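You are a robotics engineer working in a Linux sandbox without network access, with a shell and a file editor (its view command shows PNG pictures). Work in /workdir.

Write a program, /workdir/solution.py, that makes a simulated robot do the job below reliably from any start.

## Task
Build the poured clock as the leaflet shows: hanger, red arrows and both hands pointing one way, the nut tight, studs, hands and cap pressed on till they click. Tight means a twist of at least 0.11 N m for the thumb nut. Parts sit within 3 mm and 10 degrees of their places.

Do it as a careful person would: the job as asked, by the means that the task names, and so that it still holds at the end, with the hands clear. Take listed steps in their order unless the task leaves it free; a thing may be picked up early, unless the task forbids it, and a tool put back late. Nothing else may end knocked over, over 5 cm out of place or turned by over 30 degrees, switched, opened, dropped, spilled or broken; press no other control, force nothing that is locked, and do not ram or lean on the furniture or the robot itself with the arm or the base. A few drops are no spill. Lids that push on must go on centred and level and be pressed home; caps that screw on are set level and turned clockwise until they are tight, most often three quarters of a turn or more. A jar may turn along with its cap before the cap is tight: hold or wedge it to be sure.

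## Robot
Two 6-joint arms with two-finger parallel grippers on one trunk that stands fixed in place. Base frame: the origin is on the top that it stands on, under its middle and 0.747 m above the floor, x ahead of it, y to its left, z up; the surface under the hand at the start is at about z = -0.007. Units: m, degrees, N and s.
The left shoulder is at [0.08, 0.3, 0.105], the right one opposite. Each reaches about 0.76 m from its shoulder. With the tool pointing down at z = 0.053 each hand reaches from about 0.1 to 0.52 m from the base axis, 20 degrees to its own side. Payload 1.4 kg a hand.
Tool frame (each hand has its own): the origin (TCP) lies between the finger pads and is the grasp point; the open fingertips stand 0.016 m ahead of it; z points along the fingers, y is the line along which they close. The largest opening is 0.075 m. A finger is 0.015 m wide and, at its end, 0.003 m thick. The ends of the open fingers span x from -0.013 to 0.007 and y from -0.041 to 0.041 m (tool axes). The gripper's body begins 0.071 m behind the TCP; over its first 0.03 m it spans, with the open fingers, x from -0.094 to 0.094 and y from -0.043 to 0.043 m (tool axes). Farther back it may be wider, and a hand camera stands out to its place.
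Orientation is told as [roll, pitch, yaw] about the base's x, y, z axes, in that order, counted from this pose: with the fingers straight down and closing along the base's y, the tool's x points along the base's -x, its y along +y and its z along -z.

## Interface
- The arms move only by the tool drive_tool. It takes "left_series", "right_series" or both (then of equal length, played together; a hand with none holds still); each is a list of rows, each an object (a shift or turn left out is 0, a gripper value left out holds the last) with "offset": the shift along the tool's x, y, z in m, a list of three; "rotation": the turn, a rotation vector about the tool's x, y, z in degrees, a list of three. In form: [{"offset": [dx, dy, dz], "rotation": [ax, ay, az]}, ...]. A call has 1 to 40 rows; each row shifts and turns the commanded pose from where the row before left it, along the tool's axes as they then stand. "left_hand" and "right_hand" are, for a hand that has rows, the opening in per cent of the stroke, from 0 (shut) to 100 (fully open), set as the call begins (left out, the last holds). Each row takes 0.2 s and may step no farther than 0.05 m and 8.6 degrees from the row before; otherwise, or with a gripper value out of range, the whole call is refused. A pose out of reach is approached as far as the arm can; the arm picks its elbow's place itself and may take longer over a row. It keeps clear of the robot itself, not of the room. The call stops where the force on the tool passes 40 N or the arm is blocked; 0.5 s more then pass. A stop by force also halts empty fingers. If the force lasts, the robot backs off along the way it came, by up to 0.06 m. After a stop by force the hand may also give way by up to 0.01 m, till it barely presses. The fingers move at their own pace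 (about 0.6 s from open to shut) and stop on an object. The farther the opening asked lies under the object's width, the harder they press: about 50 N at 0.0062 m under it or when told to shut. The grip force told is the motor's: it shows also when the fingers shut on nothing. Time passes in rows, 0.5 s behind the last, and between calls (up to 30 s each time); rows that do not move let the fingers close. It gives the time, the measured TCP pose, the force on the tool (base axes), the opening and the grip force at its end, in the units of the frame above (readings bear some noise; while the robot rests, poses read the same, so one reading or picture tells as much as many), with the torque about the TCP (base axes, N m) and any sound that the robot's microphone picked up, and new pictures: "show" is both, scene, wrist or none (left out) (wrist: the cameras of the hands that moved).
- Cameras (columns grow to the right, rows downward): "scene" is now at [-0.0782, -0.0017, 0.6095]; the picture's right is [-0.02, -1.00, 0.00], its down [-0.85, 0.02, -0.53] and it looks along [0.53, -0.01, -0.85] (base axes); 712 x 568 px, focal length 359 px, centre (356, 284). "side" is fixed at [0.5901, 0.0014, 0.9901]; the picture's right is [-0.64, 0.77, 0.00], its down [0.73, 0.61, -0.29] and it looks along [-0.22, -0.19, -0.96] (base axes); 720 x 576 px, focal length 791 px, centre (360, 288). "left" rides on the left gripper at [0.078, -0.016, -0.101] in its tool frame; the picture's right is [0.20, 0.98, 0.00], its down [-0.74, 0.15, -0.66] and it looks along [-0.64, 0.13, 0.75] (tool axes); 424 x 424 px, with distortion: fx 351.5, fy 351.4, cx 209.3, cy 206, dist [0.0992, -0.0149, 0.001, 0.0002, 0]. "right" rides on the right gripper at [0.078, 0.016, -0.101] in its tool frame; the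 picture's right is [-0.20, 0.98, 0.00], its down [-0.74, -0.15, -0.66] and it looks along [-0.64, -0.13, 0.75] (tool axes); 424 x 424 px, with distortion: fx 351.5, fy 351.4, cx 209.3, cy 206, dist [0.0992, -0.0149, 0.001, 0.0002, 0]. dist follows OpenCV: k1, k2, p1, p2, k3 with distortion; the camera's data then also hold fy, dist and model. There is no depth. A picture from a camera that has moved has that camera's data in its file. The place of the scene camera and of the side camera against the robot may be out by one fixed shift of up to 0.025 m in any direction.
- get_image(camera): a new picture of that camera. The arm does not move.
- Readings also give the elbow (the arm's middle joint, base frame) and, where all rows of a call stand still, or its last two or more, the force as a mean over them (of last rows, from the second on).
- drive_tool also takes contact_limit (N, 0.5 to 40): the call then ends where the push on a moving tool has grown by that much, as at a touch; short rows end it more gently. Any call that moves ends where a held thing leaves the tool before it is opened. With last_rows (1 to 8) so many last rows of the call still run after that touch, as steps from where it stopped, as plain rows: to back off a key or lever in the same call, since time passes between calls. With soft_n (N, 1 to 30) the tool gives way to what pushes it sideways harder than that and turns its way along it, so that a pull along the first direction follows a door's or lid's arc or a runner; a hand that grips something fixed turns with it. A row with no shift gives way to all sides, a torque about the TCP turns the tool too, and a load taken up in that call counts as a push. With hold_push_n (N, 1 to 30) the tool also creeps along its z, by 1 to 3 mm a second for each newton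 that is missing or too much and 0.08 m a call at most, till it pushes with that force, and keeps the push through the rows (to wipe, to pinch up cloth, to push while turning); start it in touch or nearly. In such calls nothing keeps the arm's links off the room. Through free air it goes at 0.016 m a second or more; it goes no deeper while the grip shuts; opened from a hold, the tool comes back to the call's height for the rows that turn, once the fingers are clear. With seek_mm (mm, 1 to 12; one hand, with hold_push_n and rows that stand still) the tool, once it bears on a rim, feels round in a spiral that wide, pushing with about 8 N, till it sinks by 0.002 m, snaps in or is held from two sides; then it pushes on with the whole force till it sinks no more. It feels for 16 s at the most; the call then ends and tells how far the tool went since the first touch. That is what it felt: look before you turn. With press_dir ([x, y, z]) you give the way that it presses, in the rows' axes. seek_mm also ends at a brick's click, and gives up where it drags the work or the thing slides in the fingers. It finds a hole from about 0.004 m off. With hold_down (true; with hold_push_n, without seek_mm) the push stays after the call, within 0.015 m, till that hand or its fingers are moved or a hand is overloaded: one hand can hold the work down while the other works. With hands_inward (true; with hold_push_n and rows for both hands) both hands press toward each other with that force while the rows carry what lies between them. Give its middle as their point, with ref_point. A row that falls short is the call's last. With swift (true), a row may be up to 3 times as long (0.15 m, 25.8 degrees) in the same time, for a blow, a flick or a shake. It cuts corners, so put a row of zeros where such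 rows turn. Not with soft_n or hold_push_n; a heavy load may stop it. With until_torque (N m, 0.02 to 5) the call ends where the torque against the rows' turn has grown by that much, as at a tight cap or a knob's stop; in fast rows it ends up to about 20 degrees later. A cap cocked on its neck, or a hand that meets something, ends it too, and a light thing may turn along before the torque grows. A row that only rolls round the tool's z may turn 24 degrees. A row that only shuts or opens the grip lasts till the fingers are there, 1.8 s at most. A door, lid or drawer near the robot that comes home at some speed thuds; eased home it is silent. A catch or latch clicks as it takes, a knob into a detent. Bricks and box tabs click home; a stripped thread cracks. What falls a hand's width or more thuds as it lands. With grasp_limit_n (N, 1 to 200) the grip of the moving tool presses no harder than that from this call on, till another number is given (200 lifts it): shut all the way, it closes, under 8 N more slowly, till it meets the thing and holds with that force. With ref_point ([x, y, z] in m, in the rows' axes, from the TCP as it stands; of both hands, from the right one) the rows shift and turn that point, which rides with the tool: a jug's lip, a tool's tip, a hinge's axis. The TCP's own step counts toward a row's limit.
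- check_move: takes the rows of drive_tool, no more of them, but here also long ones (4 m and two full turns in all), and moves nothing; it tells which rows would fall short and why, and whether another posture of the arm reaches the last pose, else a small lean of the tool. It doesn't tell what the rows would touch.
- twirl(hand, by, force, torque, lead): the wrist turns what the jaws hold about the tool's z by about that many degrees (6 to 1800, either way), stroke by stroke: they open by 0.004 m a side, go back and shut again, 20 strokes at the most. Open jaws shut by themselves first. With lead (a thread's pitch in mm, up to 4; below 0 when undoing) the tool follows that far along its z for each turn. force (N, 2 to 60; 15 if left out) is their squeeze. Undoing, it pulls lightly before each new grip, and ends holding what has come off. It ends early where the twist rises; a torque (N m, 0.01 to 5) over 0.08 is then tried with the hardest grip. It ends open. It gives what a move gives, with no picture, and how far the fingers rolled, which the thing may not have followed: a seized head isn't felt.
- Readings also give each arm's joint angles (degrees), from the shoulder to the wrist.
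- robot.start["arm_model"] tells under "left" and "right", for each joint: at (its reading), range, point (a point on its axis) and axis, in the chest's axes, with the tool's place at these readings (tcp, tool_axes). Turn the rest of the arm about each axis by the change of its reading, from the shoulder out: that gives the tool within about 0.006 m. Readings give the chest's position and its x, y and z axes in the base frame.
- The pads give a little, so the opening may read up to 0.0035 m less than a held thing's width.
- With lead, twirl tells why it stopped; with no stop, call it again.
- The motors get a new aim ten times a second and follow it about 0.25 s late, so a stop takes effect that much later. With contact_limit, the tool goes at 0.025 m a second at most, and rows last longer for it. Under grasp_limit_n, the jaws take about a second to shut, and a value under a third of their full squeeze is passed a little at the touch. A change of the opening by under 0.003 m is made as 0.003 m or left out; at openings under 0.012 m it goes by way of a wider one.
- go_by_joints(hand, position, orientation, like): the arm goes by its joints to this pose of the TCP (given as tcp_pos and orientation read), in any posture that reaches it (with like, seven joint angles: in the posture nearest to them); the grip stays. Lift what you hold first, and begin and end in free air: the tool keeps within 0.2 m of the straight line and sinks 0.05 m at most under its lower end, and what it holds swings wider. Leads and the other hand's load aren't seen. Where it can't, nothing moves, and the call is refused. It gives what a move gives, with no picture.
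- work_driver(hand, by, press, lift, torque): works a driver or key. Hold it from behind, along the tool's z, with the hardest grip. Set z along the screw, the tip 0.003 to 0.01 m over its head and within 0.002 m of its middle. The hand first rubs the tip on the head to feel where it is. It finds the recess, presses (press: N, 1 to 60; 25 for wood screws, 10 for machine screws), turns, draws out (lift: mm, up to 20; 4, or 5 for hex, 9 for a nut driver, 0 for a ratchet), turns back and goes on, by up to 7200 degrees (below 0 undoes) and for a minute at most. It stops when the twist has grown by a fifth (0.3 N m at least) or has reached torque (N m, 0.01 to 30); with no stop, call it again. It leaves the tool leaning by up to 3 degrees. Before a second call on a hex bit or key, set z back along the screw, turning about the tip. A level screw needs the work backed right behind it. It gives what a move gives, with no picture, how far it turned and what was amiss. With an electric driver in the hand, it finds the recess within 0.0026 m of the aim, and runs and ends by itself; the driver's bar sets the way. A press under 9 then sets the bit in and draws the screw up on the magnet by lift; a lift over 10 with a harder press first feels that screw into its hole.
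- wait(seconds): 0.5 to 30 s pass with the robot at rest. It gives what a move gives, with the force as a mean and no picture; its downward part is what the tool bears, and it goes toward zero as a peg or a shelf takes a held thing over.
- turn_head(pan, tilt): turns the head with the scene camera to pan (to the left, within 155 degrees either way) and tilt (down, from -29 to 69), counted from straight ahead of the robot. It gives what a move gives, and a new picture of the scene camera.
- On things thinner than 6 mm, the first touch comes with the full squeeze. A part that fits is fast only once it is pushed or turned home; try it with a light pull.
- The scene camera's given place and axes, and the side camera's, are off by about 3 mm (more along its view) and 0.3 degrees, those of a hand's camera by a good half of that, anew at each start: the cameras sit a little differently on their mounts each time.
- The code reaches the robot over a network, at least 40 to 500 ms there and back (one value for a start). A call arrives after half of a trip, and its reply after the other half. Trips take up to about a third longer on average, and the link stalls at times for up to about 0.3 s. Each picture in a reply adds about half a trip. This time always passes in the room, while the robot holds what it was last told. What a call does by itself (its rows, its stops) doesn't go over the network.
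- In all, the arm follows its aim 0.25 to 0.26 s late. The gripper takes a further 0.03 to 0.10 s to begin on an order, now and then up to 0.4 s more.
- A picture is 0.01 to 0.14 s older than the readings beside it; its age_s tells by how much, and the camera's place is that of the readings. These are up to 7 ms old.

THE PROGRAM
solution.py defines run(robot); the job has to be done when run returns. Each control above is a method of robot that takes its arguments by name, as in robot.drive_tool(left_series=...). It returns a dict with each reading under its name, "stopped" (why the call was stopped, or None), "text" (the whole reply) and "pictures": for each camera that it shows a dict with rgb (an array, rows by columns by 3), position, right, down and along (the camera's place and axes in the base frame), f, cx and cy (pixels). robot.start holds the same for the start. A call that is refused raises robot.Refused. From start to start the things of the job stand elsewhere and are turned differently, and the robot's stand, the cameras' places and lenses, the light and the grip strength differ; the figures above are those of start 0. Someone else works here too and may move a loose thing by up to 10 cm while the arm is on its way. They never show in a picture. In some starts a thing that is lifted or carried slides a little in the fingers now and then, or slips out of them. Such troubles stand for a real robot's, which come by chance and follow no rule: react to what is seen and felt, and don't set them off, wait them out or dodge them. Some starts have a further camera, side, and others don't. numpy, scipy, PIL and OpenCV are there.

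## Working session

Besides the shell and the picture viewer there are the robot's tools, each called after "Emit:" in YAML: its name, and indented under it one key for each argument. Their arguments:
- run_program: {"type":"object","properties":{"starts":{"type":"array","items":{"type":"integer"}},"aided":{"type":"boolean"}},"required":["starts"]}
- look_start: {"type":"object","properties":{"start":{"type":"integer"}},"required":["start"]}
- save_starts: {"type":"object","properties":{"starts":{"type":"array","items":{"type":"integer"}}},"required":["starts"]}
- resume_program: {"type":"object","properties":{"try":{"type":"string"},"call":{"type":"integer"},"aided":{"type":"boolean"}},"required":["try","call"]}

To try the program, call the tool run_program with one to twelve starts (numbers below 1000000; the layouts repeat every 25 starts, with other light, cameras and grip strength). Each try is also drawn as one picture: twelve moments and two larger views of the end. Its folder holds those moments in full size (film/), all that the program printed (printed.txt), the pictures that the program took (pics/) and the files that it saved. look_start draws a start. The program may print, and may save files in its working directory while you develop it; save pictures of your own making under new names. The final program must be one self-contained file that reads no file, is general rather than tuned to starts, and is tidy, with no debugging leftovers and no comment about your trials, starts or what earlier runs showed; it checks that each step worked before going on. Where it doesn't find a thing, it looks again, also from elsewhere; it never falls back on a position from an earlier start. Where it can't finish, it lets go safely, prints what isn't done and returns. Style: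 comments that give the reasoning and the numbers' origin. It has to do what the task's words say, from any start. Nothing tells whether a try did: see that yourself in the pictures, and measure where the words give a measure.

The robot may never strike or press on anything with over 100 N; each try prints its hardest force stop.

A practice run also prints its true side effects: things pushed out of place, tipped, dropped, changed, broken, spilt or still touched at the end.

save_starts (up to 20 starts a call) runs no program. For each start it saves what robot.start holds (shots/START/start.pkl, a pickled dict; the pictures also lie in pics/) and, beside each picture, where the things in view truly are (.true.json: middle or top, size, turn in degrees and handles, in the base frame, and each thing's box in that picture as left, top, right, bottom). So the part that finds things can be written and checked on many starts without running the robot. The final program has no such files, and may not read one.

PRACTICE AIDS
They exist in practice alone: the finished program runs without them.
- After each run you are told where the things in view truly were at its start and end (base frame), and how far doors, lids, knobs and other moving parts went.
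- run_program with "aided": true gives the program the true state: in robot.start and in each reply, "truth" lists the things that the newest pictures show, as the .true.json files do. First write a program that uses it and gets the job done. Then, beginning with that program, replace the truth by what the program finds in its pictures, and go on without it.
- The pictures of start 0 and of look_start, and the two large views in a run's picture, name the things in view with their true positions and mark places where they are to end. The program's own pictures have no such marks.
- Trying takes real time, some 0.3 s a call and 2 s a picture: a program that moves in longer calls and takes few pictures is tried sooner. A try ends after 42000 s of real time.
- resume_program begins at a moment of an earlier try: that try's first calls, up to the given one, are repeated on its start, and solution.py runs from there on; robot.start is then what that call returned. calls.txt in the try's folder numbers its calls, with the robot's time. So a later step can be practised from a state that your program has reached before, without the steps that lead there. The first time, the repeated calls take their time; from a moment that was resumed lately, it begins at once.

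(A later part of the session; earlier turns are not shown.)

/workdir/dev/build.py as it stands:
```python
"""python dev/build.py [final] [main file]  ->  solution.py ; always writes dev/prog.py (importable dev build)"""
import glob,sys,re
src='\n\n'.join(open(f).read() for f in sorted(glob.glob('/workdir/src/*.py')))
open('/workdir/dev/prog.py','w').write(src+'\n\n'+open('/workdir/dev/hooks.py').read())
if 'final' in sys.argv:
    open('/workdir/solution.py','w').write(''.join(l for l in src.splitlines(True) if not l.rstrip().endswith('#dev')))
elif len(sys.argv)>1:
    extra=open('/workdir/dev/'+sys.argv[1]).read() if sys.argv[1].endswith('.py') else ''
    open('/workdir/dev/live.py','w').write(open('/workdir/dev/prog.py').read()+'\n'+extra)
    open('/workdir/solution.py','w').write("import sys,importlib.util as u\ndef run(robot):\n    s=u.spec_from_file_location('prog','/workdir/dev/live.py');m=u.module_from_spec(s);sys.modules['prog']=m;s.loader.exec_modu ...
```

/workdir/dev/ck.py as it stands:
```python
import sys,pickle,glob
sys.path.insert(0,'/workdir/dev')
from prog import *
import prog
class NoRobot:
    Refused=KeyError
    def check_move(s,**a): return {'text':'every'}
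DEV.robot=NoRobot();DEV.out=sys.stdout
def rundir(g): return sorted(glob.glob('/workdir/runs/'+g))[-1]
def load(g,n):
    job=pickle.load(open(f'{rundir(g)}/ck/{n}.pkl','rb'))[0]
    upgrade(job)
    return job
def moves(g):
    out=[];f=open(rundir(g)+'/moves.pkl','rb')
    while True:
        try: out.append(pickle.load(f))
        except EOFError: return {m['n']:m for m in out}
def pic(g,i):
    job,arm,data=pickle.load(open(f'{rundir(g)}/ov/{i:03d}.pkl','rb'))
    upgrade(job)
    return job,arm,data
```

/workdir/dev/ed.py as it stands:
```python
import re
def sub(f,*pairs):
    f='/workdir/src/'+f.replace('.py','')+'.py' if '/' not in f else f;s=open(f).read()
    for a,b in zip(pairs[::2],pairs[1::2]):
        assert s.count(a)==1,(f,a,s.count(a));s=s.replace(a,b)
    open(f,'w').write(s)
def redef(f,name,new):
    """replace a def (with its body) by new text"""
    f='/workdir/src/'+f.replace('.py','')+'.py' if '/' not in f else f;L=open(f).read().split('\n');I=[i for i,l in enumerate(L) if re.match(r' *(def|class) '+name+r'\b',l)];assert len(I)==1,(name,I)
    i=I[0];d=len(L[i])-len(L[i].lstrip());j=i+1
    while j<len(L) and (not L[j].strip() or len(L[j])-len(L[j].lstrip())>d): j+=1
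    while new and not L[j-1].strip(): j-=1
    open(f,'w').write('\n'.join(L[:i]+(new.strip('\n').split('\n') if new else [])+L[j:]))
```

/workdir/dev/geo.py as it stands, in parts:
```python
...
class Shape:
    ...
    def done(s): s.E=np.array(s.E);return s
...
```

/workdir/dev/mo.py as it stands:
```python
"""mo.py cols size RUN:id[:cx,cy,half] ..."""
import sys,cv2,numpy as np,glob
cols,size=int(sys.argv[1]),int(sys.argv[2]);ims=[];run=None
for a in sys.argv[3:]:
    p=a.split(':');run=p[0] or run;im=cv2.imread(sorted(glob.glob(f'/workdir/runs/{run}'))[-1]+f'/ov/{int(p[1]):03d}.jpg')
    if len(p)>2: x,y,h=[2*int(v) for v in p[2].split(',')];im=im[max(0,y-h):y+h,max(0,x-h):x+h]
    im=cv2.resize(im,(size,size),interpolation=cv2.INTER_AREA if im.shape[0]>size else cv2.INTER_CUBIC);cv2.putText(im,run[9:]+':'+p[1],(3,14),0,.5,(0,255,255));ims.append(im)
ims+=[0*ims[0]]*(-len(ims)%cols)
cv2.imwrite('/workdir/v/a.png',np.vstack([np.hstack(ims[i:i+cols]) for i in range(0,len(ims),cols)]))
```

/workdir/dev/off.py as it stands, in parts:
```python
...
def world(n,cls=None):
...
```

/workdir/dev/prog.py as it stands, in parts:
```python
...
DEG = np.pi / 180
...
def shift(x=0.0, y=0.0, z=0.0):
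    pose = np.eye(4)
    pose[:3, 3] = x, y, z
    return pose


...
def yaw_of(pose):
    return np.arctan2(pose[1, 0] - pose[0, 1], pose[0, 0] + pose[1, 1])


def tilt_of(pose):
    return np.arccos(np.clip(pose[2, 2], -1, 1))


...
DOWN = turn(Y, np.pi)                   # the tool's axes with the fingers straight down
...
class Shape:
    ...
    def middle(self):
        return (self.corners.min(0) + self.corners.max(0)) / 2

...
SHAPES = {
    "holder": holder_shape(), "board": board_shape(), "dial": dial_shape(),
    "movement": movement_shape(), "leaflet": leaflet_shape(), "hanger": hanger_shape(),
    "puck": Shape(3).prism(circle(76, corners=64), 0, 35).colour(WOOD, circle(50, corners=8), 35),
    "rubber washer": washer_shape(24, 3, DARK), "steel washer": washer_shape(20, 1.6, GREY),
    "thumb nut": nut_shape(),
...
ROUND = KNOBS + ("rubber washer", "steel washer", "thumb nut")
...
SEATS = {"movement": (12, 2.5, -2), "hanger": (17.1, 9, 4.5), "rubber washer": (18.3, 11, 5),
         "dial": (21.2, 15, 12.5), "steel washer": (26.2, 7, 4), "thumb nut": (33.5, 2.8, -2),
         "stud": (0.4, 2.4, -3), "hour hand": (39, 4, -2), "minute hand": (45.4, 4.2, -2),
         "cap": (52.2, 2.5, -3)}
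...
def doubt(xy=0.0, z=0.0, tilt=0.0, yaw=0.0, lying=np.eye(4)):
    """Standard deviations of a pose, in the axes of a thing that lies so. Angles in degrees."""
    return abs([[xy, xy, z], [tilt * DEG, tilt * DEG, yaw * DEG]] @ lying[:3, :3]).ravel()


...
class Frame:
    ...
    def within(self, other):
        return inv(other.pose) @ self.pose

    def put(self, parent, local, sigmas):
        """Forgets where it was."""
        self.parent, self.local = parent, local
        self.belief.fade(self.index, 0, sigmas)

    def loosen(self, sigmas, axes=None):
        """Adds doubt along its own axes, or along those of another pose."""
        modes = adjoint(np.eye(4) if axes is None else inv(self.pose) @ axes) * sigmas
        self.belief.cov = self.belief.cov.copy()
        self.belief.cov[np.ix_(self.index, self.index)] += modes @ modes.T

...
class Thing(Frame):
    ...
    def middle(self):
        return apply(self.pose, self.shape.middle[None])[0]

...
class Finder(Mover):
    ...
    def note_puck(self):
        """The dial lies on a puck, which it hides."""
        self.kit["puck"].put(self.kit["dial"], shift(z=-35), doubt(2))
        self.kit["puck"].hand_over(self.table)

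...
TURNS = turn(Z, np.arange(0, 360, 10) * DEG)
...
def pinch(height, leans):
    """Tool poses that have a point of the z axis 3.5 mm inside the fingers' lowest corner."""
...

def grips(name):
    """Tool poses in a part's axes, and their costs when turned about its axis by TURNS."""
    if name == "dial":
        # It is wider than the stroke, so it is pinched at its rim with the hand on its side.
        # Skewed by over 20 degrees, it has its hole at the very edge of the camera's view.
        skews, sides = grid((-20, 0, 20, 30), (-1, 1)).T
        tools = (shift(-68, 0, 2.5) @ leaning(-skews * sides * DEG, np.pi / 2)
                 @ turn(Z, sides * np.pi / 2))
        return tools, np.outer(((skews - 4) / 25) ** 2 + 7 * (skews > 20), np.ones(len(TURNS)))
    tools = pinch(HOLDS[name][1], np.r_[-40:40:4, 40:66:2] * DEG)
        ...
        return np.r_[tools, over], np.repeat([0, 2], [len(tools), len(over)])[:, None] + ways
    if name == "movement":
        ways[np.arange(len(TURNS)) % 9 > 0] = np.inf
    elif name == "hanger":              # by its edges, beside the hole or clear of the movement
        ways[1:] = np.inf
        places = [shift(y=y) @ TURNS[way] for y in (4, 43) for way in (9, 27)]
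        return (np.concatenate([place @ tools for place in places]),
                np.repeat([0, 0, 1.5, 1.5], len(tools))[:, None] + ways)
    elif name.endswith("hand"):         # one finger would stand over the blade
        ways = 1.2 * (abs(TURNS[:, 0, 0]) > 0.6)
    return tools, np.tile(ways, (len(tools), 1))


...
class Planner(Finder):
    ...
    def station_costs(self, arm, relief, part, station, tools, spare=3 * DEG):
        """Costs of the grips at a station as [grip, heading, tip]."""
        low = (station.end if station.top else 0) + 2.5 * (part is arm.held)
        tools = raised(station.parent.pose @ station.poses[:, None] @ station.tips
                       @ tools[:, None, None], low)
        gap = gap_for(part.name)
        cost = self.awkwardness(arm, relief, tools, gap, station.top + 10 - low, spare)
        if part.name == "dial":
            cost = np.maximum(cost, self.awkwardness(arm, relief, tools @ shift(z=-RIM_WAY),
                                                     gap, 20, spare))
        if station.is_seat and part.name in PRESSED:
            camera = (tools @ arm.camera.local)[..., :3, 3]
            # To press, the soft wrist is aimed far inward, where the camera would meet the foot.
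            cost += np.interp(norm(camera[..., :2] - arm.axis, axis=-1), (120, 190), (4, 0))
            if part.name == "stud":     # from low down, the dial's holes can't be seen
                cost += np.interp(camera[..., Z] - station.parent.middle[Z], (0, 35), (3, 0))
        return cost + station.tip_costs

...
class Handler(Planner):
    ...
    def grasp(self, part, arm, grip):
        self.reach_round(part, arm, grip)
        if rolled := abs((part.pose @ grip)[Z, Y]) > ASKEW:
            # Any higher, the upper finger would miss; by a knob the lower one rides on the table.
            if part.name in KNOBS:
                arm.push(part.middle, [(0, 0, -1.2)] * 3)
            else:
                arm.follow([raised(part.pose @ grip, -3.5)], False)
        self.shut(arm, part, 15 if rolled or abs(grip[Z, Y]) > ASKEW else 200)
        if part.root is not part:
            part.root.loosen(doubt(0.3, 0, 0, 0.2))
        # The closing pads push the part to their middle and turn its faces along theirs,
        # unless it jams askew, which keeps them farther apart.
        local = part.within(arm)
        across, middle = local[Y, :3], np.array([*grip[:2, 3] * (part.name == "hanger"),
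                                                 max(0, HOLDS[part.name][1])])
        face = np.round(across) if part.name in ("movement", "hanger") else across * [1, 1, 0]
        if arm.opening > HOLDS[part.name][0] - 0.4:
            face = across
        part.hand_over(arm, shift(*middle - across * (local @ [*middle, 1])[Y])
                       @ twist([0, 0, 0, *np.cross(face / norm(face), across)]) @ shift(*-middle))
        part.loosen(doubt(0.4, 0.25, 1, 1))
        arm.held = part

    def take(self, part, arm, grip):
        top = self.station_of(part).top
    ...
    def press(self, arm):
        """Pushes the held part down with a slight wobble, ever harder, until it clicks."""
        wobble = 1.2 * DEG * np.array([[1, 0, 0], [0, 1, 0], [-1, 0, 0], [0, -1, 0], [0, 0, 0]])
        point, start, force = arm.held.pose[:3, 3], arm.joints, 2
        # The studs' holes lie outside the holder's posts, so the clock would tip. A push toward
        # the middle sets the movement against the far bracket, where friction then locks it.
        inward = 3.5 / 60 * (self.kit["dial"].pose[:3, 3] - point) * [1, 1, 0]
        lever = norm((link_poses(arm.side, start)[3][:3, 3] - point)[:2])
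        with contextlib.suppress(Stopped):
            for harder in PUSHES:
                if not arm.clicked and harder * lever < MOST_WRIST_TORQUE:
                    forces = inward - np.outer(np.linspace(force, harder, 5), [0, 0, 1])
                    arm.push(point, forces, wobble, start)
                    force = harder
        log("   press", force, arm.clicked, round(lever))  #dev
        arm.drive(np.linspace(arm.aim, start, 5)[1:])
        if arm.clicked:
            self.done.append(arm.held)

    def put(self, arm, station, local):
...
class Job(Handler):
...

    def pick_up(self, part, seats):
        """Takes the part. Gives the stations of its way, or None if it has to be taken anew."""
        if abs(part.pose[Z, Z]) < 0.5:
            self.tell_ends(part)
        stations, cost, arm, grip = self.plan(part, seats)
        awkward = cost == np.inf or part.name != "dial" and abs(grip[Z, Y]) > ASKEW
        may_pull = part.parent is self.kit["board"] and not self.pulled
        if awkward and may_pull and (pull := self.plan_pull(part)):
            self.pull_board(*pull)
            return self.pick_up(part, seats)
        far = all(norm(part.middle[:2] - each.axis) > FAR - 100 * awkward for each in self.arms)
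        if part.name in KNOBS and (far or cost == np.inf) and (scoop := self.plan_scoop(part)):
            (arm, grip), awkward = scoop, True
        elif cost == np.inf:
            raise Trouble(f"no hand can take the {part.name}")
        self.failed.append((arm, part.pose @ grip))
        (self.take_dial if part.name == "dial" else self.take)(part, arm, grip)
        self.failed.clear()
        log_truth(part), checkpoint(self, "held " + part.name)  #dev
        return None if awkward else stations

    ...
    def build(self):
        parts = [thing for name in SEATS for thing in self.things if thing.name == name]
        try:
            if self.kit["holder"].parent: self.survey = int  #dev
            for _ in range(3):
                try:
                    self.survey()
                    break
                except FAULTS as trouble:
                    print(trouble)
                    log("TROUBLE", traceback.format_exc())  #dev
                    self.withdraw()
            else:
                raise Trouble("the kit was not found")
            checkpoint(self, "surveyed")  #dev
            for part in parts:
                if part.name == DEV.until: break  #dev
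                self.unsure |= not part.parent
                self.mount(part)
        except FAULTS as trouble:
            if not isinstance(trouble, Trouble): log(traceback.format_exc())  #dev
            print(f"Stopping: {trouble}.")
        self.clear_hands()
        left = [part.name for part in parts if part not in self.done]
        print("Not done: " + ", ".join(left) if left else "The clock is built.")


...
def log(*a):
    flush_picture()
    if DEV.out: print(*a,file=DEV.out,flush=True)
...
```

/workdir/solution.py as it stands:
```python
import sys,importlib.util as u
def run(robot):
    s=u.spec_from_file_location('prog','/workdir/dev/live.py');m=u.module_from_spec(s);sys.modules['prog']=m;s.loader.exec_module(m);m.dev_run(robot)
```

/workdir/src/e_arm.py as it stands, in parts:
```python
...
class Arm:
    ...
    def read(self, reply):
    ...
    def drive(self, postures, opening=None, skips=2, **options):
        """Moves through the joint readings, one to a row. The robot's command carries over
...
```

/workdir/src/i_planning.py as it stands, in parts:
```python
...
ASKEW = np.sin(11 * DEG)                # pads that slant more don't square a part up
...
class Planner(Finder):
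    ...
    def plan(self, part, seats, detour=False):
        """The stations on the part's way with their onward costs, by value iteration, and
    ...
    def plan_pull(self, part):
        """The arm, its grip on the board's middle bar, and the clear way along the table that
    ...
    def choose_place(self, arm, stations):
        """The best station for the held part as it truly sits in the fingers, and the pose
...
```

```bash
cd /workdir/dev && ./E <<'X'
from ed import *
sub('i_planning',
'''def grips(name):
''','''def off_flats(tools):
    """A clock hand's hub grips like an octagon with a corner toward the blade. Gives how far the
    pads are off its flats, which is about how far their squeeze may turn it."""
    return abs(np.arctan2(tools[..., X, Y], tools[..., Y, Y]) % (np.pi / 4) - np.pi / 8)


def grips(name):
''',
'''    elif name.endswith("hand"):         # one finger would stand over the blade
        ways = 1.2 * (abs(TURNS[:, 0, 0]) > 0.6)
''','''    elif name.endswith("hand"):         # on its flats, and with no finger over the blade
        ways = 1.5 * (off_flats(TURNS) > 5 * DEG) + 1.2 * (abs(TURNS[:, X, X]) > 0.6)
''',
'''            if part.name == "stud":     # from low down, the dial's holes can't be seen
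                cost += np.interp(camera[..., Z] - station.parent.middle[Z], (0, 35), (3, 0))
''','''            # From low down it sees neither the dial's holes nor which way a blade points.
            height = camera[..., Z] - (station.parent.pose @ station.local)[Z, 3] - low
            if part.name == "stud":
                cost += np.interp(height, (0, 35), (3, 0))
            elif part.name.endswith("hand"):
                cost += np.interp(height, (34, 40, 60), (10, 1, 0))
''')
sub('j_handling',
'''        part.loosen(doubt(0.4, 0.25, 1, 1))
''','''        part.loosen(doubt(0.4, 0.25, 1, 1))
        if part.name.endswith("hand"):
            part.loosen(doubt(yaw=1 + 0.6 * off_flats(grip) / DEG))
''')
X
python build.py; ./E <<'X'
from off import *
j=world(0);a=j.arms[0]
for l in (24,28,32,36,40,42,44,46,48,52): print(l,((pinch(4.8,np.array([l*DEG]))[0]@a.camera.local)[2,3]).round(1),end='; ')
print(off_flats(TURNS)/DEG, off_flats(TURNS[12]@pinch(4.8,np.array([.7]))[0])/DEG, SHAPES['dial'].middle)
X
cat t_plan.py
```

```text
24 79.2; 28 71.1; 32 62.6; 36 53.8; 40 44.7; 42 40.1; 44 35.5; 46 30.8; 48 26.1; 52 16.6; [22.5 12.5  2.5  7.5 17.5 17.5  7.5  2.5 12.5 22.5 12.5  2.5  7.5 17.5 17.5  7.5  2.5 12.5 22.5 12.5  2.5  7.5 17.5 17.5  7.5  2.5 12.5 22.5 12.5  2.5  7.5 17.5 17.5  7.5  2.5 12.5] 7.499999999999991 [0.  0.  2.5]
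from off import *
import sys
def sim(n,j=None):
    j=j or world(n);out='';t0=time.time()
    if j.kit['dial'].parent: j.note_puck()
    for name in SEATS:
        for p in (sorted(j.studs,key=lambda s:-tilt_of(s.pose)) if name=='stud' else [j.kit[name]]):
            seats=j.seats(p);txt=''
            if p.rests_on(j.table):

              for hop in range(5):
                st,c,a,g=j.plan(p,seats)
                if not np.isfinite(c): txt+=f"X{min(norm(p.pose[:2,3]-[60,y]) for y in(300,-300))/10:.0f}";break
                if hop==0: txt+=f'{c:.0f}'
                T=p.pose@g;tools,_=grips(name);cand=(TURNS[:,None]@tools).reshape(-1,4,4)
                tips=j.station_of(p).tips;cand2=(TURNS[:,None,None]@tips@tools[:,None]).reshape(len(cand),-1,4,4);g0=cand[abs(cand2-g).sum((2,3)).min(1).argmin()]
                p.put(a,inv(g0),doubt());a.held=p;s,L=j.choose_place(a,st);a.held=None
                if s is None: txt+='?';break
                txt+=a.name[0]
                if s.is_seat: seats=[s];break
                p.put(s.parent,s.local@turn(Z,yaw_of(L)) if name=='dial' else L,doubt())
            else: txt='-'
            p.put(seats[0].parent,seats[0].local@shift(z=-5.9*(name=='thumb nut')),doubt());j.done.append(p);out+=f'{txt:7s}'
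    print(f'{n:4d}',out,f'{time.time()-t0:.0f}s',flush=True)
if __name__=='__main__':
    for n in eval(sys.argv[1]): sim(n)
```

```bash
cd /workdir/dev && sed -i 's/(34, 40, 60), (10, 1, 0)/(36, 41, 60), (10, 1, 0)/' ../src/i_planning.py && python build.py && cat > t_hands.py <<'X'
from off import *
import sys
out=[]
for n in eval(sys.argv[1]):
    try: j=world(n)
    except Exception as e: continue
    if not (j.kit['holder'].parent and j.kit['board'].parent): continue
    if j.kit['dial'].parent: j.note_puck()
    txt=f'{n}:'
    for name in list(SEATS)[:-1]:
      for p in (j.studs if name=='stud' else [j.kit[name]]):
        seats=j.seats(p)
        for hop in range(4*name.endswith('hand')):
            st,c,a,g=j.plan(p,seats)
            if (c==np.inf or abs(g[Z,Y])>ASKEW) and p.parent is j.kit['board'] and not j.pulled and (pull:=j.plan_pull(p)):
                b=j.kit['board'];b.put(b.parent,shift(*pull[2])@b.local,doubt());j.pulled=True;txt+='P';st,c,a,g=j.plan(p,seats)
            if not np.isfinite(c): txt+='X';break
            if hop==0: txt+=f' {c:.0f}'
            p.put(a,inv(g),doubt());a.held=p;s,L=j.choose_place(a,st);a.held=None
            txt+=f"{a.name[0]}{tilt_of(g@DOWN)/DEG:.0f}"+'~'*int(off_flats(g)>.1)
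            if s is None: txt+='?';break
            if s.is_seat: break
            p.put(s.parent,L,doubt())
        p.put(seats[0].parent,seats[0].local@shift(z=-5.9*(name=='thumb nut')),doubt());j.done.append(p)
    out.append(txt)
print(*out,sep=' | ')
X
./E t_hands.py "range(0,51)"
```

```text
0: 9r40l12 9r42l12 | 1: 3l20 4r20 | 2: 4r40 4r40 | 3: 6r24~ 9r40r0 | 4: 13r44~r24P 14r44~r24 | 5: 2r20 2r20 | 6: 3r4 3r4 | 7: 2r16 2r16 | 8: 2r32 2r32 | 9: 6l36~P 7l40~ | 10: 2r24 2r24 | 11: 5l40 5r36 | 12: 2r20 2r20 | 13: 2r16 2r16 | 14: 2r8 2r8 | 15: 7r40~ 14r48~r12 | 16: 6r20 5r24 | 17: 25l53?X | 18: 4r32 4r32 | 19: 2r20 2r20 | 20: 12r46r16 19r49~r16 | 21: 2r24 2r24 | 22: 3r16 4r24 | 23: 2r16 2r16 | 24: 2r12 2r12 | 25: 4r24 3r24 | 26: 3l20 4r16 | 27: 4r40 4r40 | 28: 5r24~ 9r36r0 | 29: 13r44~r24P 14r44~r24 | 30: 2r20 2r20 | 31: 3r4 3r4 | 32: 2r28 2r28 | 33: 2r32 2r32 | 34: 6l36~P 7l40~ | 35: 2r24 2r24 | 36: 3r24 4r24 | 37: 2r20 2r20 | 38: 5r40~ 14r48~r8 | 39: 4r32 4r32 | 40: 7r40~ 14r48~r12 | 41: 3r24 3r24 | 42: 10r42~P 10r42~ | 43: 4r32 4r32 | 44: 2r20 2r20 | 45: 4r28 5r24 | 46: 2r24 2r24 | 47: 3r20 4r24 | 48: 2r12 2r12 | 49: 2r12 2r12 | 50: 9r40l12 9r42l8
```

```bash
cd /workdir/runs/089_start127 && grep -B6 -A5 "TROUBLE the holder" log.txt | cut -c1-220; grep -n "TROUBLE\|^==" log.txt | tail -12
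```

```text
   p183:  minu(105 0.97 0.9 m0.7) boar(86 0.86 0.7 m1.4) hour(76 0.71 0.1 m4.2) hour(75 0.85 0.1 m1.2)*
   in hand [ 0.26  0.31 -0.44 -0.12 -0.08 -6.8 ]
   TRUE hour hand [484. -94.  46.] z [43. 50.] yaw 93.0 tilt 0 | est [479.8 -90.7  48.6] yaw 93.9 tilt 0.5
== held hour hand call 526 real 1621s cpu 59s
  c527 r 19r at [418.8 167.7  99.2] lag [-0.9  4.   2. ] F [-3. -2. -1.] op 12.7   
   p184:  dial!(139 0.43 0.9 m4.1) dial!(122 0.57 0.6 m2.7) puck(106 0.78 0.8 m0.9) puck(107 0.79 0.8 m1.3) thum!(92 0.37 0.9 m2.9) thum!(90 0.38 0.9 m2.6) hour(78 0.95 0.1 m0.6) move!(46 0.33 0.5 m2.9) move!(45 0.31 0.5
TROUBLE the holder is not seen where it should be
== trouble call 528 real 1628s cpu 60s
  c529 r 11r at [411.5 157.  154.4] lag [-1.1 -1.3  7.3] F [-0. -0. -0.] op 12.7   
  c531 r 17r at [ 268.1 -295.2  382.9] lag [-0.7  0.5 -0.9] F [0. 2. 0.] op 12.7   
  c533 l 11r at [365.7 172.  146.7] lag [-1.1 -0.8 -3.6] F [ 3. -2.  2.] op 75.0 {'left_hand': 100.0}  
   p185:  dial!(327 0.48 1.0 m4.1) dial(327 0.61 1.0 m2.0) hold(116 0.66 0.8 m2.4) hold!(114 0.51 0.8 m2.4) thum(68 0.69 0.9 m4.4) thum(68 0.74 0.9 m3.7) stud!(33 0.33 0.7 m1.3) stud!(33 0.48 0.7 m1.7) stud!(34 0.18 0.3 
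  c536 l 9r at [261.7 308.9 387.1] lag [-1.6 -0.2 -1.1] F [1. 1. 3.] op 75.0   
  c538 r 20r at [421.2 168.2 105.6] lag [-1.   3.6 -4.5] F [-2. -3. -1.] op 12.7   
   p186:  dial!(121 0.41 0.9 m2.9) dial(121 0.65 0.8 m2.5) puck(105 0.75 0.8 m0.9) puck(106 0.79 0.8 m1.5) thum!(77 0.29 0.9 m0.2) thum!(77 0.29 0.9 m0.1) hour(78 0.96 0.1 m0.5) move!(43 0.26 0.5 m2.3) move!(44 0.32 0.5 
TROUBLE the holder is not seen where it should be
== trouble call 539 real 1654s cpu 61s
  c540 r 11r at [414.4 158.1 166.9] lag [-1.4 -1.1  4.3] F [ 0.  0. -0.] op 12.7   
  c542 r 17r at [ 266.9 -294.5  383. ] lag [ 0.4 -0.3 -0.9] F [0. 1. 2.] op 12.7   
  c544 l 11r at [367.  171.4 145.9] lag [-2.2 -0.2 -2.9] F [0. 0. 1.] op 75.0 {'left_hand': 100.0}  
   p187:  dial!(328 0.49 1.0 m1.9) dial(322 0.58 1.0 m1.2) hold(119 0.87 0.8 m1.0) thum!(69 0.33 0.8 m1.4) thum(69 0.67 0.9 m5.1) stud!(37 0.27 0.7 m0.3) stud!(37 0.43 0.7 m2.8) stud!(34 0.32 0.3 m0.9) stud!(34 0.41 0.3 
681:== trouble call 528 real 1628s cpu 60s
689:TROUBLE the holder is not seen where it should be
690:== trouble call 539 real 1654s cpu 61s
777:== put hour hand call 633 real 1882s cpu 88s
792:== held hour hand call 649 real 1899s cpu 90s
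924:TROUBLE the hour hand does not go into its place
925:== trouble call 718 real 2281s cpu 104s
1006:== put hour hand call 773 real 2543s cpu 114s
1027:== held minute hand call 789 real 2562s cpu 116s
1048:== put minute hand call 804 real 2612s cpu 118s
1063:== held cap call 816 real 2629s cpu 119s
1090:== put cap call 835 real 2708s cpu 121s
```

```bash
cd /workdir/runs/089_start127 && sed -n 628,662p log.txt | cut -c1-230; cd /workdir/dev; ./E mo.py 3 500 089_start127:176 :177 :178 :184 :185 :187
```

```text
   p171:  minu(63 0.86 0.4 m0.8) minu(62 0.87 0.4 m0.8) stud(51 0.76 0.9 m0.3) stud(49 0.76 0.9 m0.6) boar(47 0.83 0.8 m1.5)
   miss [0.33 1.08 0.4 ]
  c496 r 3r at [ 555.8 -128.    17.9] lag [-1.   1.9 -0.1] F [-1.  0. -1.] op 10.6 {'grasp_limit_n': 200, 'right_hand': 0.0}  
  c497 r 5r at [ 557.  -129.5   41.6] lag [-0.5  0.5  5.6] F [-0.  0. -1.] op 10.6   
   p172:  minu(72 0.92 0.9 m1.9) stud(38 0.87 1.0 m1.0) boar(24 0.92 0.7 m1.3)
   in hand [ 1.15  1.26  0.78  0.35 -0.23  0.08]
   TRUE stud [ 564. -126.   24.] z [17. 31.] yaw 178.0 tilt 0 | est [ 560.3 -122.4   26. ] yaw 0.2 tilt 0.1
== held stud call 498 real 1548s cpu 55s
  c499 r 12r at [477.9 181.8  74.2] lag [-3.9  0.3  0.2] F [-3. -2. -1.] op 10.6   
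   p173:  dial(99 0.96 0.8 m0.9) move(56 0.77 0.5 m2.0) thum(51 0.98 0.6 m1.0) stud(35 0.89 0.9 m0.6)
  c501 r 3r at [474.9 180.1  58.2] lag [-2.3  1.8  5. ] F [3. 2. 1.] op 10.6   
   p174:  dial(92 0.89 0.8 m1.3) thum(61 0.93 0.1 m2.0) thum(60 0.88 0.1 m0.9) move!(55 0.64 0.5 m1.7) stud(35 0.94 0.9 m0.5) stud(21 0.81 0.9 m0.9)
   miss [-0.37  0.43  3.45]
  c503 r 2r at [475.7 178.1  57.1] lag [-3.3  3.6  6.6] F [-2. -3. -1.] op 10.6   
   p175:  dial(95 0.88 0.8 m1.7) thum(68 0.91 0.1 m0.8) thum(68 0.91 0.1 m0.5) move(58 0.76 0.5 m0.6) stud(35 0.94 1.0 m0.3) stud!(23 0.74 0.9 m0.3)
   miss [0.63 1.53 3.62]
  c505 r 2r at [473.8 180.3  59.3] lag [-1.   4.2  8.8] F [-0. -1. -0.] op 10.6   
   p176:  dial(93 0.89 0.9 m1.2) thum(67 0.88 0.1 m1.3) thum(67 0.85 0.1 m0.6) move(54 0.76 0.5 m1.1) stud(35 0.91 1.0 m0.2) stud(20 0.85 0.9 m0.5)
   miss [0.42 1.35 2.14]
  c507 r 5r at [475.5 181.3  53.8] lag [-2.9  1.3 -0. ] F [1. 3. 1.] op 10.6   
   p177:  dial(96 0.82 0.8 m0.8) thum(53 0.94 0.0 m0.7) thum(53 0.94 0.0 m0.5) move!(55 0.64 0.5 m1.1) stud(30 0.80 1.0 m1.6) stud(29 0.76 1.0 m0.8) stud(27 0.93 0.8 m0.2)
   off [0.92 0.37 2.64]
  c509 r 12r at [476.5 178.3  50.4] lag [ -8.8 -11.2 -30.5] F [-0. -1.  2.] op 10.6   
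   off ~
   p178:  dial(96 0.77 0.7 m2.8) dial(95 0.82 0.8 m2.6) move(52 0.73 0.5 m1.6) move(54 0.70 0.5 m1.5) thum(51 0.88 -0.0 m0.3) thum(52 0.96 -0.0 m0.4) stud!(33 0.42 1.0 m1.3) stud(33 0.70 1.0 m1.6)
   off [ 0.73 -0.31  0.79]
  c511 r 5r at [471.4 182.5  50.7] lag [-25.4  -9.9 -30.4] F [-3. -2.  0.] op 10.6   
  c512 r 5r at [469.4 181.2  47.9] lag [-42.7 -32.8 -74.1] F [3. 2. 6.] op 10.6   
  c513 r 5r at [469.1 180.6  44.7] lag [ -64.3  -59.2 -111.2] F [ 4.  3. 13.] op 10.6   {'heard': 'snap'}
   press 14 True 148
  c514 r 4r at [480.6 179.3  58.7] lag [-1.3 -0.9 -2.7] F [-6. -7. -1.] op 10.4   
  c515 r 3r at [480.5 180.3  57.3] lag [-4.4 -1.6 -6.8] F [1. 2. 2.] op 24.5 {'right_hand': 33.333333333333336}  
  c516 r 7r at [482.2 177.7  96.4] lag [-1.2  1.5 -1.5] F [-2. -2. -0.] op 24.5   
   p179:  dial!(87 0.45 0.7 m4.6) dial!(89 0.52 0.6 m4.9) stud(44 0.86 0.6 m4.4)
   TRUE stud [487. 182.  42.] z [35. 50.] yaw -167.0 tilt 4 | est [478.6 186.6  36.2] yaw 13.6 tilt 0.1
```

View /workdir/v/a.png

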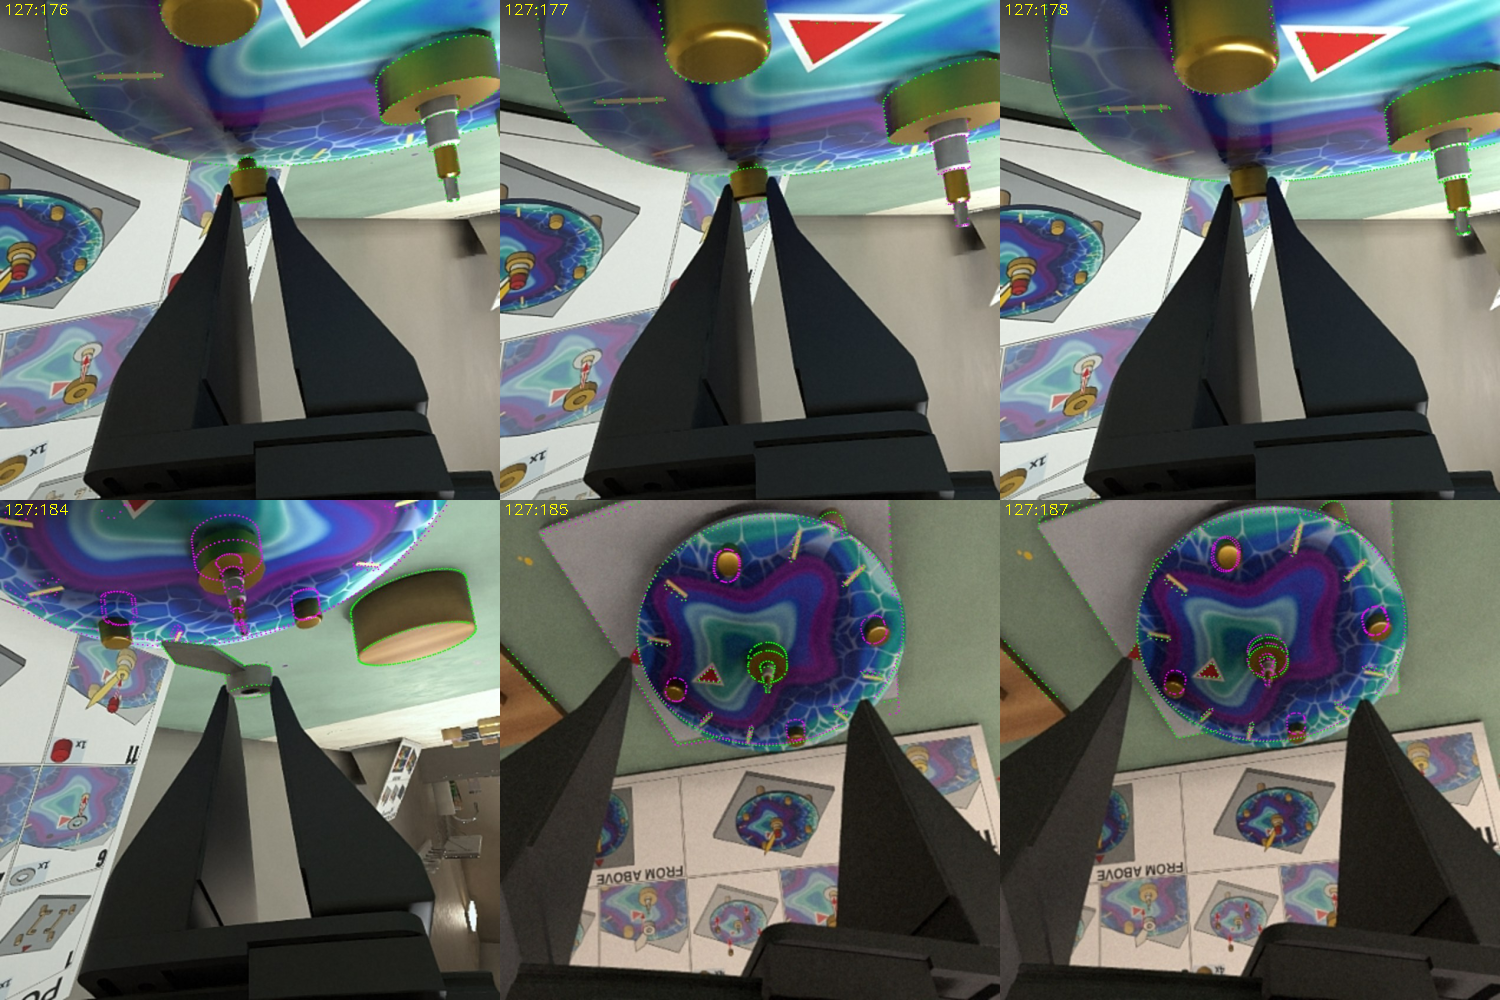

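```bash
cd /workdir/dev && ./E <<'X'
import re,glob,numpy as np
out=[]
for f in sorted(glob.glob('/workdir/runs/08[689]*/log.txt')):
    L=open(f).read().split('\n')
    for i,l in enumerate(L):
        if l.startswith('== held'): name=l.split()[2]
        if l.startswith('   press'):
            z=lambda l:np.array(re.search(r'at \[(.*?)\]',l)[1].split(),float)
            k=i-1
            while L[k].startswith('  c'): k-=1
            while not L[k].startswith('  c'): k-=1
            a=z(L[k]);b=z(L[i+1]);c=z(L[i+2]) if L[i+2].startswith('  c') else b
            out.append((round(b[2]-a[2],1),round(c[2]-a[2],1),round(np.hypot(*(b-a)[:2]),1),name[:4],*l.split()[1::2],f.split('/')[3][9:]))
out.sort(reverse=True);print(len(out))
for o in out[:22]: print(*o)
print(np.percentile([o[0] for o in out],[0,10,50,90]))
X
grep -n "FRICTION\|STIFFNESS =\|MOST_TRIM =" ../src/e_arm.py | head; ./E <<'X'
from ck import *
M=moves('089_start127')
for n in (507,509,511,512,513,514,515): m=M[n];print(n,'q',m['q']/DEG,'aim-q',(m['aim']-m['q'])/DEG,'slack',m['slack'].round(1))
X
```

```text
99
8.3 6.9 4.2 stud 14 148 127
1.4 1.4 1.4 stud 2 70 123
1.4 1.3 1.0 stud 20 16 130
1.2 1.3 0.2 stud 20 26 135
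1.1 0.6 1.0 minu 2 141 138
1.0 -2.0 1.4 minu 2 38 125
0.8 0.6 0.8 hour 2 18 137
0.7 0.7 1.5 stud 25 16 110
0.7 0.7 1.5 hour 2 106 129
0.7 -0.6 1.3 hour 2 44 135
0.6 1.1 3.8 stud 20 118 138
0.6 0.8 0.4 hour 2 22 148
0.6 0.5 1.4 stud 20 28 125
0.6 0.3 1.0 stud 25 159 137
0.6 0.0 2.6 hour 2 57 122
0.5 -1.1 1.7 minu 2 14 137
0.4 0.5 1.3 stud 14 69 122
0.4 -0.4 1.7 stud 20 209 126
0.3 2.4 1.1 stud 25 129 110
0.1 0.5 0.7 minu 8 92 129
0.1 0.1 1.6 hour 8 36 130
0.1 -0.3 0.7 stud 20 13 129
[-1.3  -1.   -0.3   0.62]
17:FRICTION = DEG * np.array([0.18, 0.28, 0.27, 0.20, 0.15, 0.20])
18:FRICTION_TRAVEL = DEG * np.array([0.17, 0.05, 0.05, 0.07, 0.05, 0.07])
19:STIFFNESS = 1000 * np.array([80, 80, 80, 10, 10, 10])   # N mm a radian, from pressing on a top
22:MOST_TRIM = doubt(7, 7, 2, 2)           # more than friction explains; it would press with 4 N
229:            self.slack = np.clip(self.slack + (aim - last) / FRICTION_TRAVEL, -1, 1)
230:            command = link_poses(self.side, np.clip(aim + lead + FRICTION * self.slack, *RANGES))[6]
507 q [ 47.63  57.44  44.22  31.04  -8.98 -10.36] aim-q [ 0.04  0.35 -0.55  0.68 -0.04  0.17] slack [ 1.  -1.   1.  -1.  -0.3  1. ]
509 q [ 47.42  57.72  44.12  31.59  -9.03 -10.58] aim-q [0.24 1.5  1.24 2.79 0.44 0.22] slack [-1.   0.5 -1.  -1.   1.  -1. ]
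511 q [ 47.58  58.1   43.37  32.29 -10.24 -10.87] aim-q [ 0.83  0.66  1.76  4.63 -1.03  1.1 ] slack [-0.6  1.  -1.   1.  -1.   1. ]
512 q [ 47.76  57.57  44.78  31.64  -9.8  -10.45] aim-q [ 0.69  3.85  2.05 10.23 -0.83  0.65] slack [-0.5  1.  -1.   1.  -1.   1. ]
513 q [ 47.76  57.72  45.04  31.54  -9.86 -10.72] aim-q [ 0.74  6.36  3.49 15.29 -0.12  0.89] slack [-0.5  1.  -1.   1.  -1.   1. ]
514 q [ 47.08  58.67  40.75  33.54  -9.49 -11.19] aim-q [ 0.34 -0.96  3.36 -1.95  0.46  0.61] slack [-1. -1. -1. -1.  1. -1.]
515 q [ 47.13  58.33  41.94  32.3   -9.53 -11.07] aim-q [ 0.29 -0.61  2.18 -0.7   0.5   0.49] slack [0. 0. 0. 0. 0. 0.]
```

```bash
cd /workdir/dev && ./E <<'X'
from ed import *
sub('j_handling',
'''        arm.drive(np.linspace(arm.aim, start, 5)[1:])
''','''        # About a newton stays on, so that the unwinding joints can't lift the clock by the part.
        arm.drive(np.linspace(arm.aim, start + 0.06 * (arm.aim - start), 9)[1:])
''')
sub('k_job',
'''        left = [part.name for part in parts if part not in self.done]
''','''        left = [part.name for part in parts if part not in self.done or self.points_wrong(part)]
''',
'''    def pick_up(self, part, seats):
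''','''    def points_wrong(self, part):
        return part.name not in ROUND and abs(yaw_of(part.within(self.kit["holder"]))) > 10 * DEG

    def pick_up(self, part, seats):
''')
X
rm -f resume.txt; python build.py final && python lint.py; python build.py run; cd /workdir/runs; rm -rf 086_*/ov 086_*/ck 086_*/pics; find /workdir -type f | wc -l;  sed -n 1,40p /workdir/src/e_arm.py
```

```text
unused globals ['_', 'run']
unused methods []
attrs never read []
unknown attrs ['copy']
2749 lines; >100: []
13560
# ------------------------------------------------------------------ one arm

# Rough mass (kg) and centre of links 2 to 6, for the torque of their weight.
MASSES = [(1.4, (0, 0, 132)), (1.0, (-30, 0, 122)), (0.45, (-40, 0, 37)), (0.4, (0, 0, 0)),
          (0.7, (5, 0, 75))]
# Under that torque a joint droops by its backlash, which a small torque (N m) takes up, and by
# some give per N m. These were fitted to the hand cameras' pictures of things that stand still.
BACKLASH, TAKE_UP = 0.2 * DEG, np.repeat([0.5, 0.15], 3)
GIVE = DEG * np.repeat([0.045, 0.2], 3)
# How far else a joint may be from its reading: a fixed offset, a share of its droop, two terms
# that vary with its angle, and play, which is new after each move.
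JOINT_DOUBT = np.array([DEG * np.repeat([0.8, 2.7], 3), [0.25] * 6, *[[0.2 * DEG] * 6] * 2])
PLAY = DEG * np.array([0.16, 0.08, 0.1, 0.16, 0.15, 0.15])
FOOT_TILT = twist(DEG * np.array([0, 0, 0, 0.12, -0.95, 0]))    # from the same fit, for both arms
# Friction leaves each joint this far short of its command, so commands lead by as much. The
# lead builds up over the joint's first travel. Both were measured with small steps.
FRICTION = DEG * np.array([0.18, 0.28, 0.27, 0.20, 0.15, 0.20])
FRICTION_TRAVEL = DEG * np.array([0.17, 0.05, 0.05, 0.07, 0.05, 0.07])
STIFFNESS = 1000 * np.array([80, 80, 80, 10, 10, 10])   # N mm a radian, from pressing on a top
DIAL_WEIGHT = 0.8                       # N, from the arm's sag; the other parts hardly count
ROW_GRAIN = doubt(0.1, 0.1, 0.01, 0.01)     # finer parts of a row get lost on the way
MOST_TRIM = doubt(7, 7, 2, 2)           # more than friction explains; it would press with 4 N
PARKED = DEG * np.array([0, -26, 72, 78, 0, 0])     # high over its own foot, out of the head's view
# Sections of a finger: z, far x, inner and outer y from its pad. The near x is always 7.
FINGER = np.array([[14.5, -4, 0, 3], [-13, -28, 0.8, 7.5], [-45, -58, 3, 21], [-72, -84, 8, 27]])


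def finger_hulls(opening, margin=0):
    return np.array([[(x, side * (opening / 2 + y), z) for z, far, inner, outer in FINGER
                      for x in (far - margin, 7 + margin) for y in (inner - margin, outer + margin)]
                     for side in (-1, 1)])


def finger_points(opening):
    points = []
    for z in (14.5, 10, 5, -1, -8, -16, -25, -35, -45):
        far, inner, outer = (np.interp(-z, -FINGER[:, 0], FINGER[:, k]) for k in (1, 2, 3))
        ys = np.outer([-1, 1], opening / 2 + np.array([inner, outer])).ravel()
        points.append(at_height(grid(np.linspace(far, 7, 3 if z > 0 else 5), ys), z))
    return np.concatenate(points)
```

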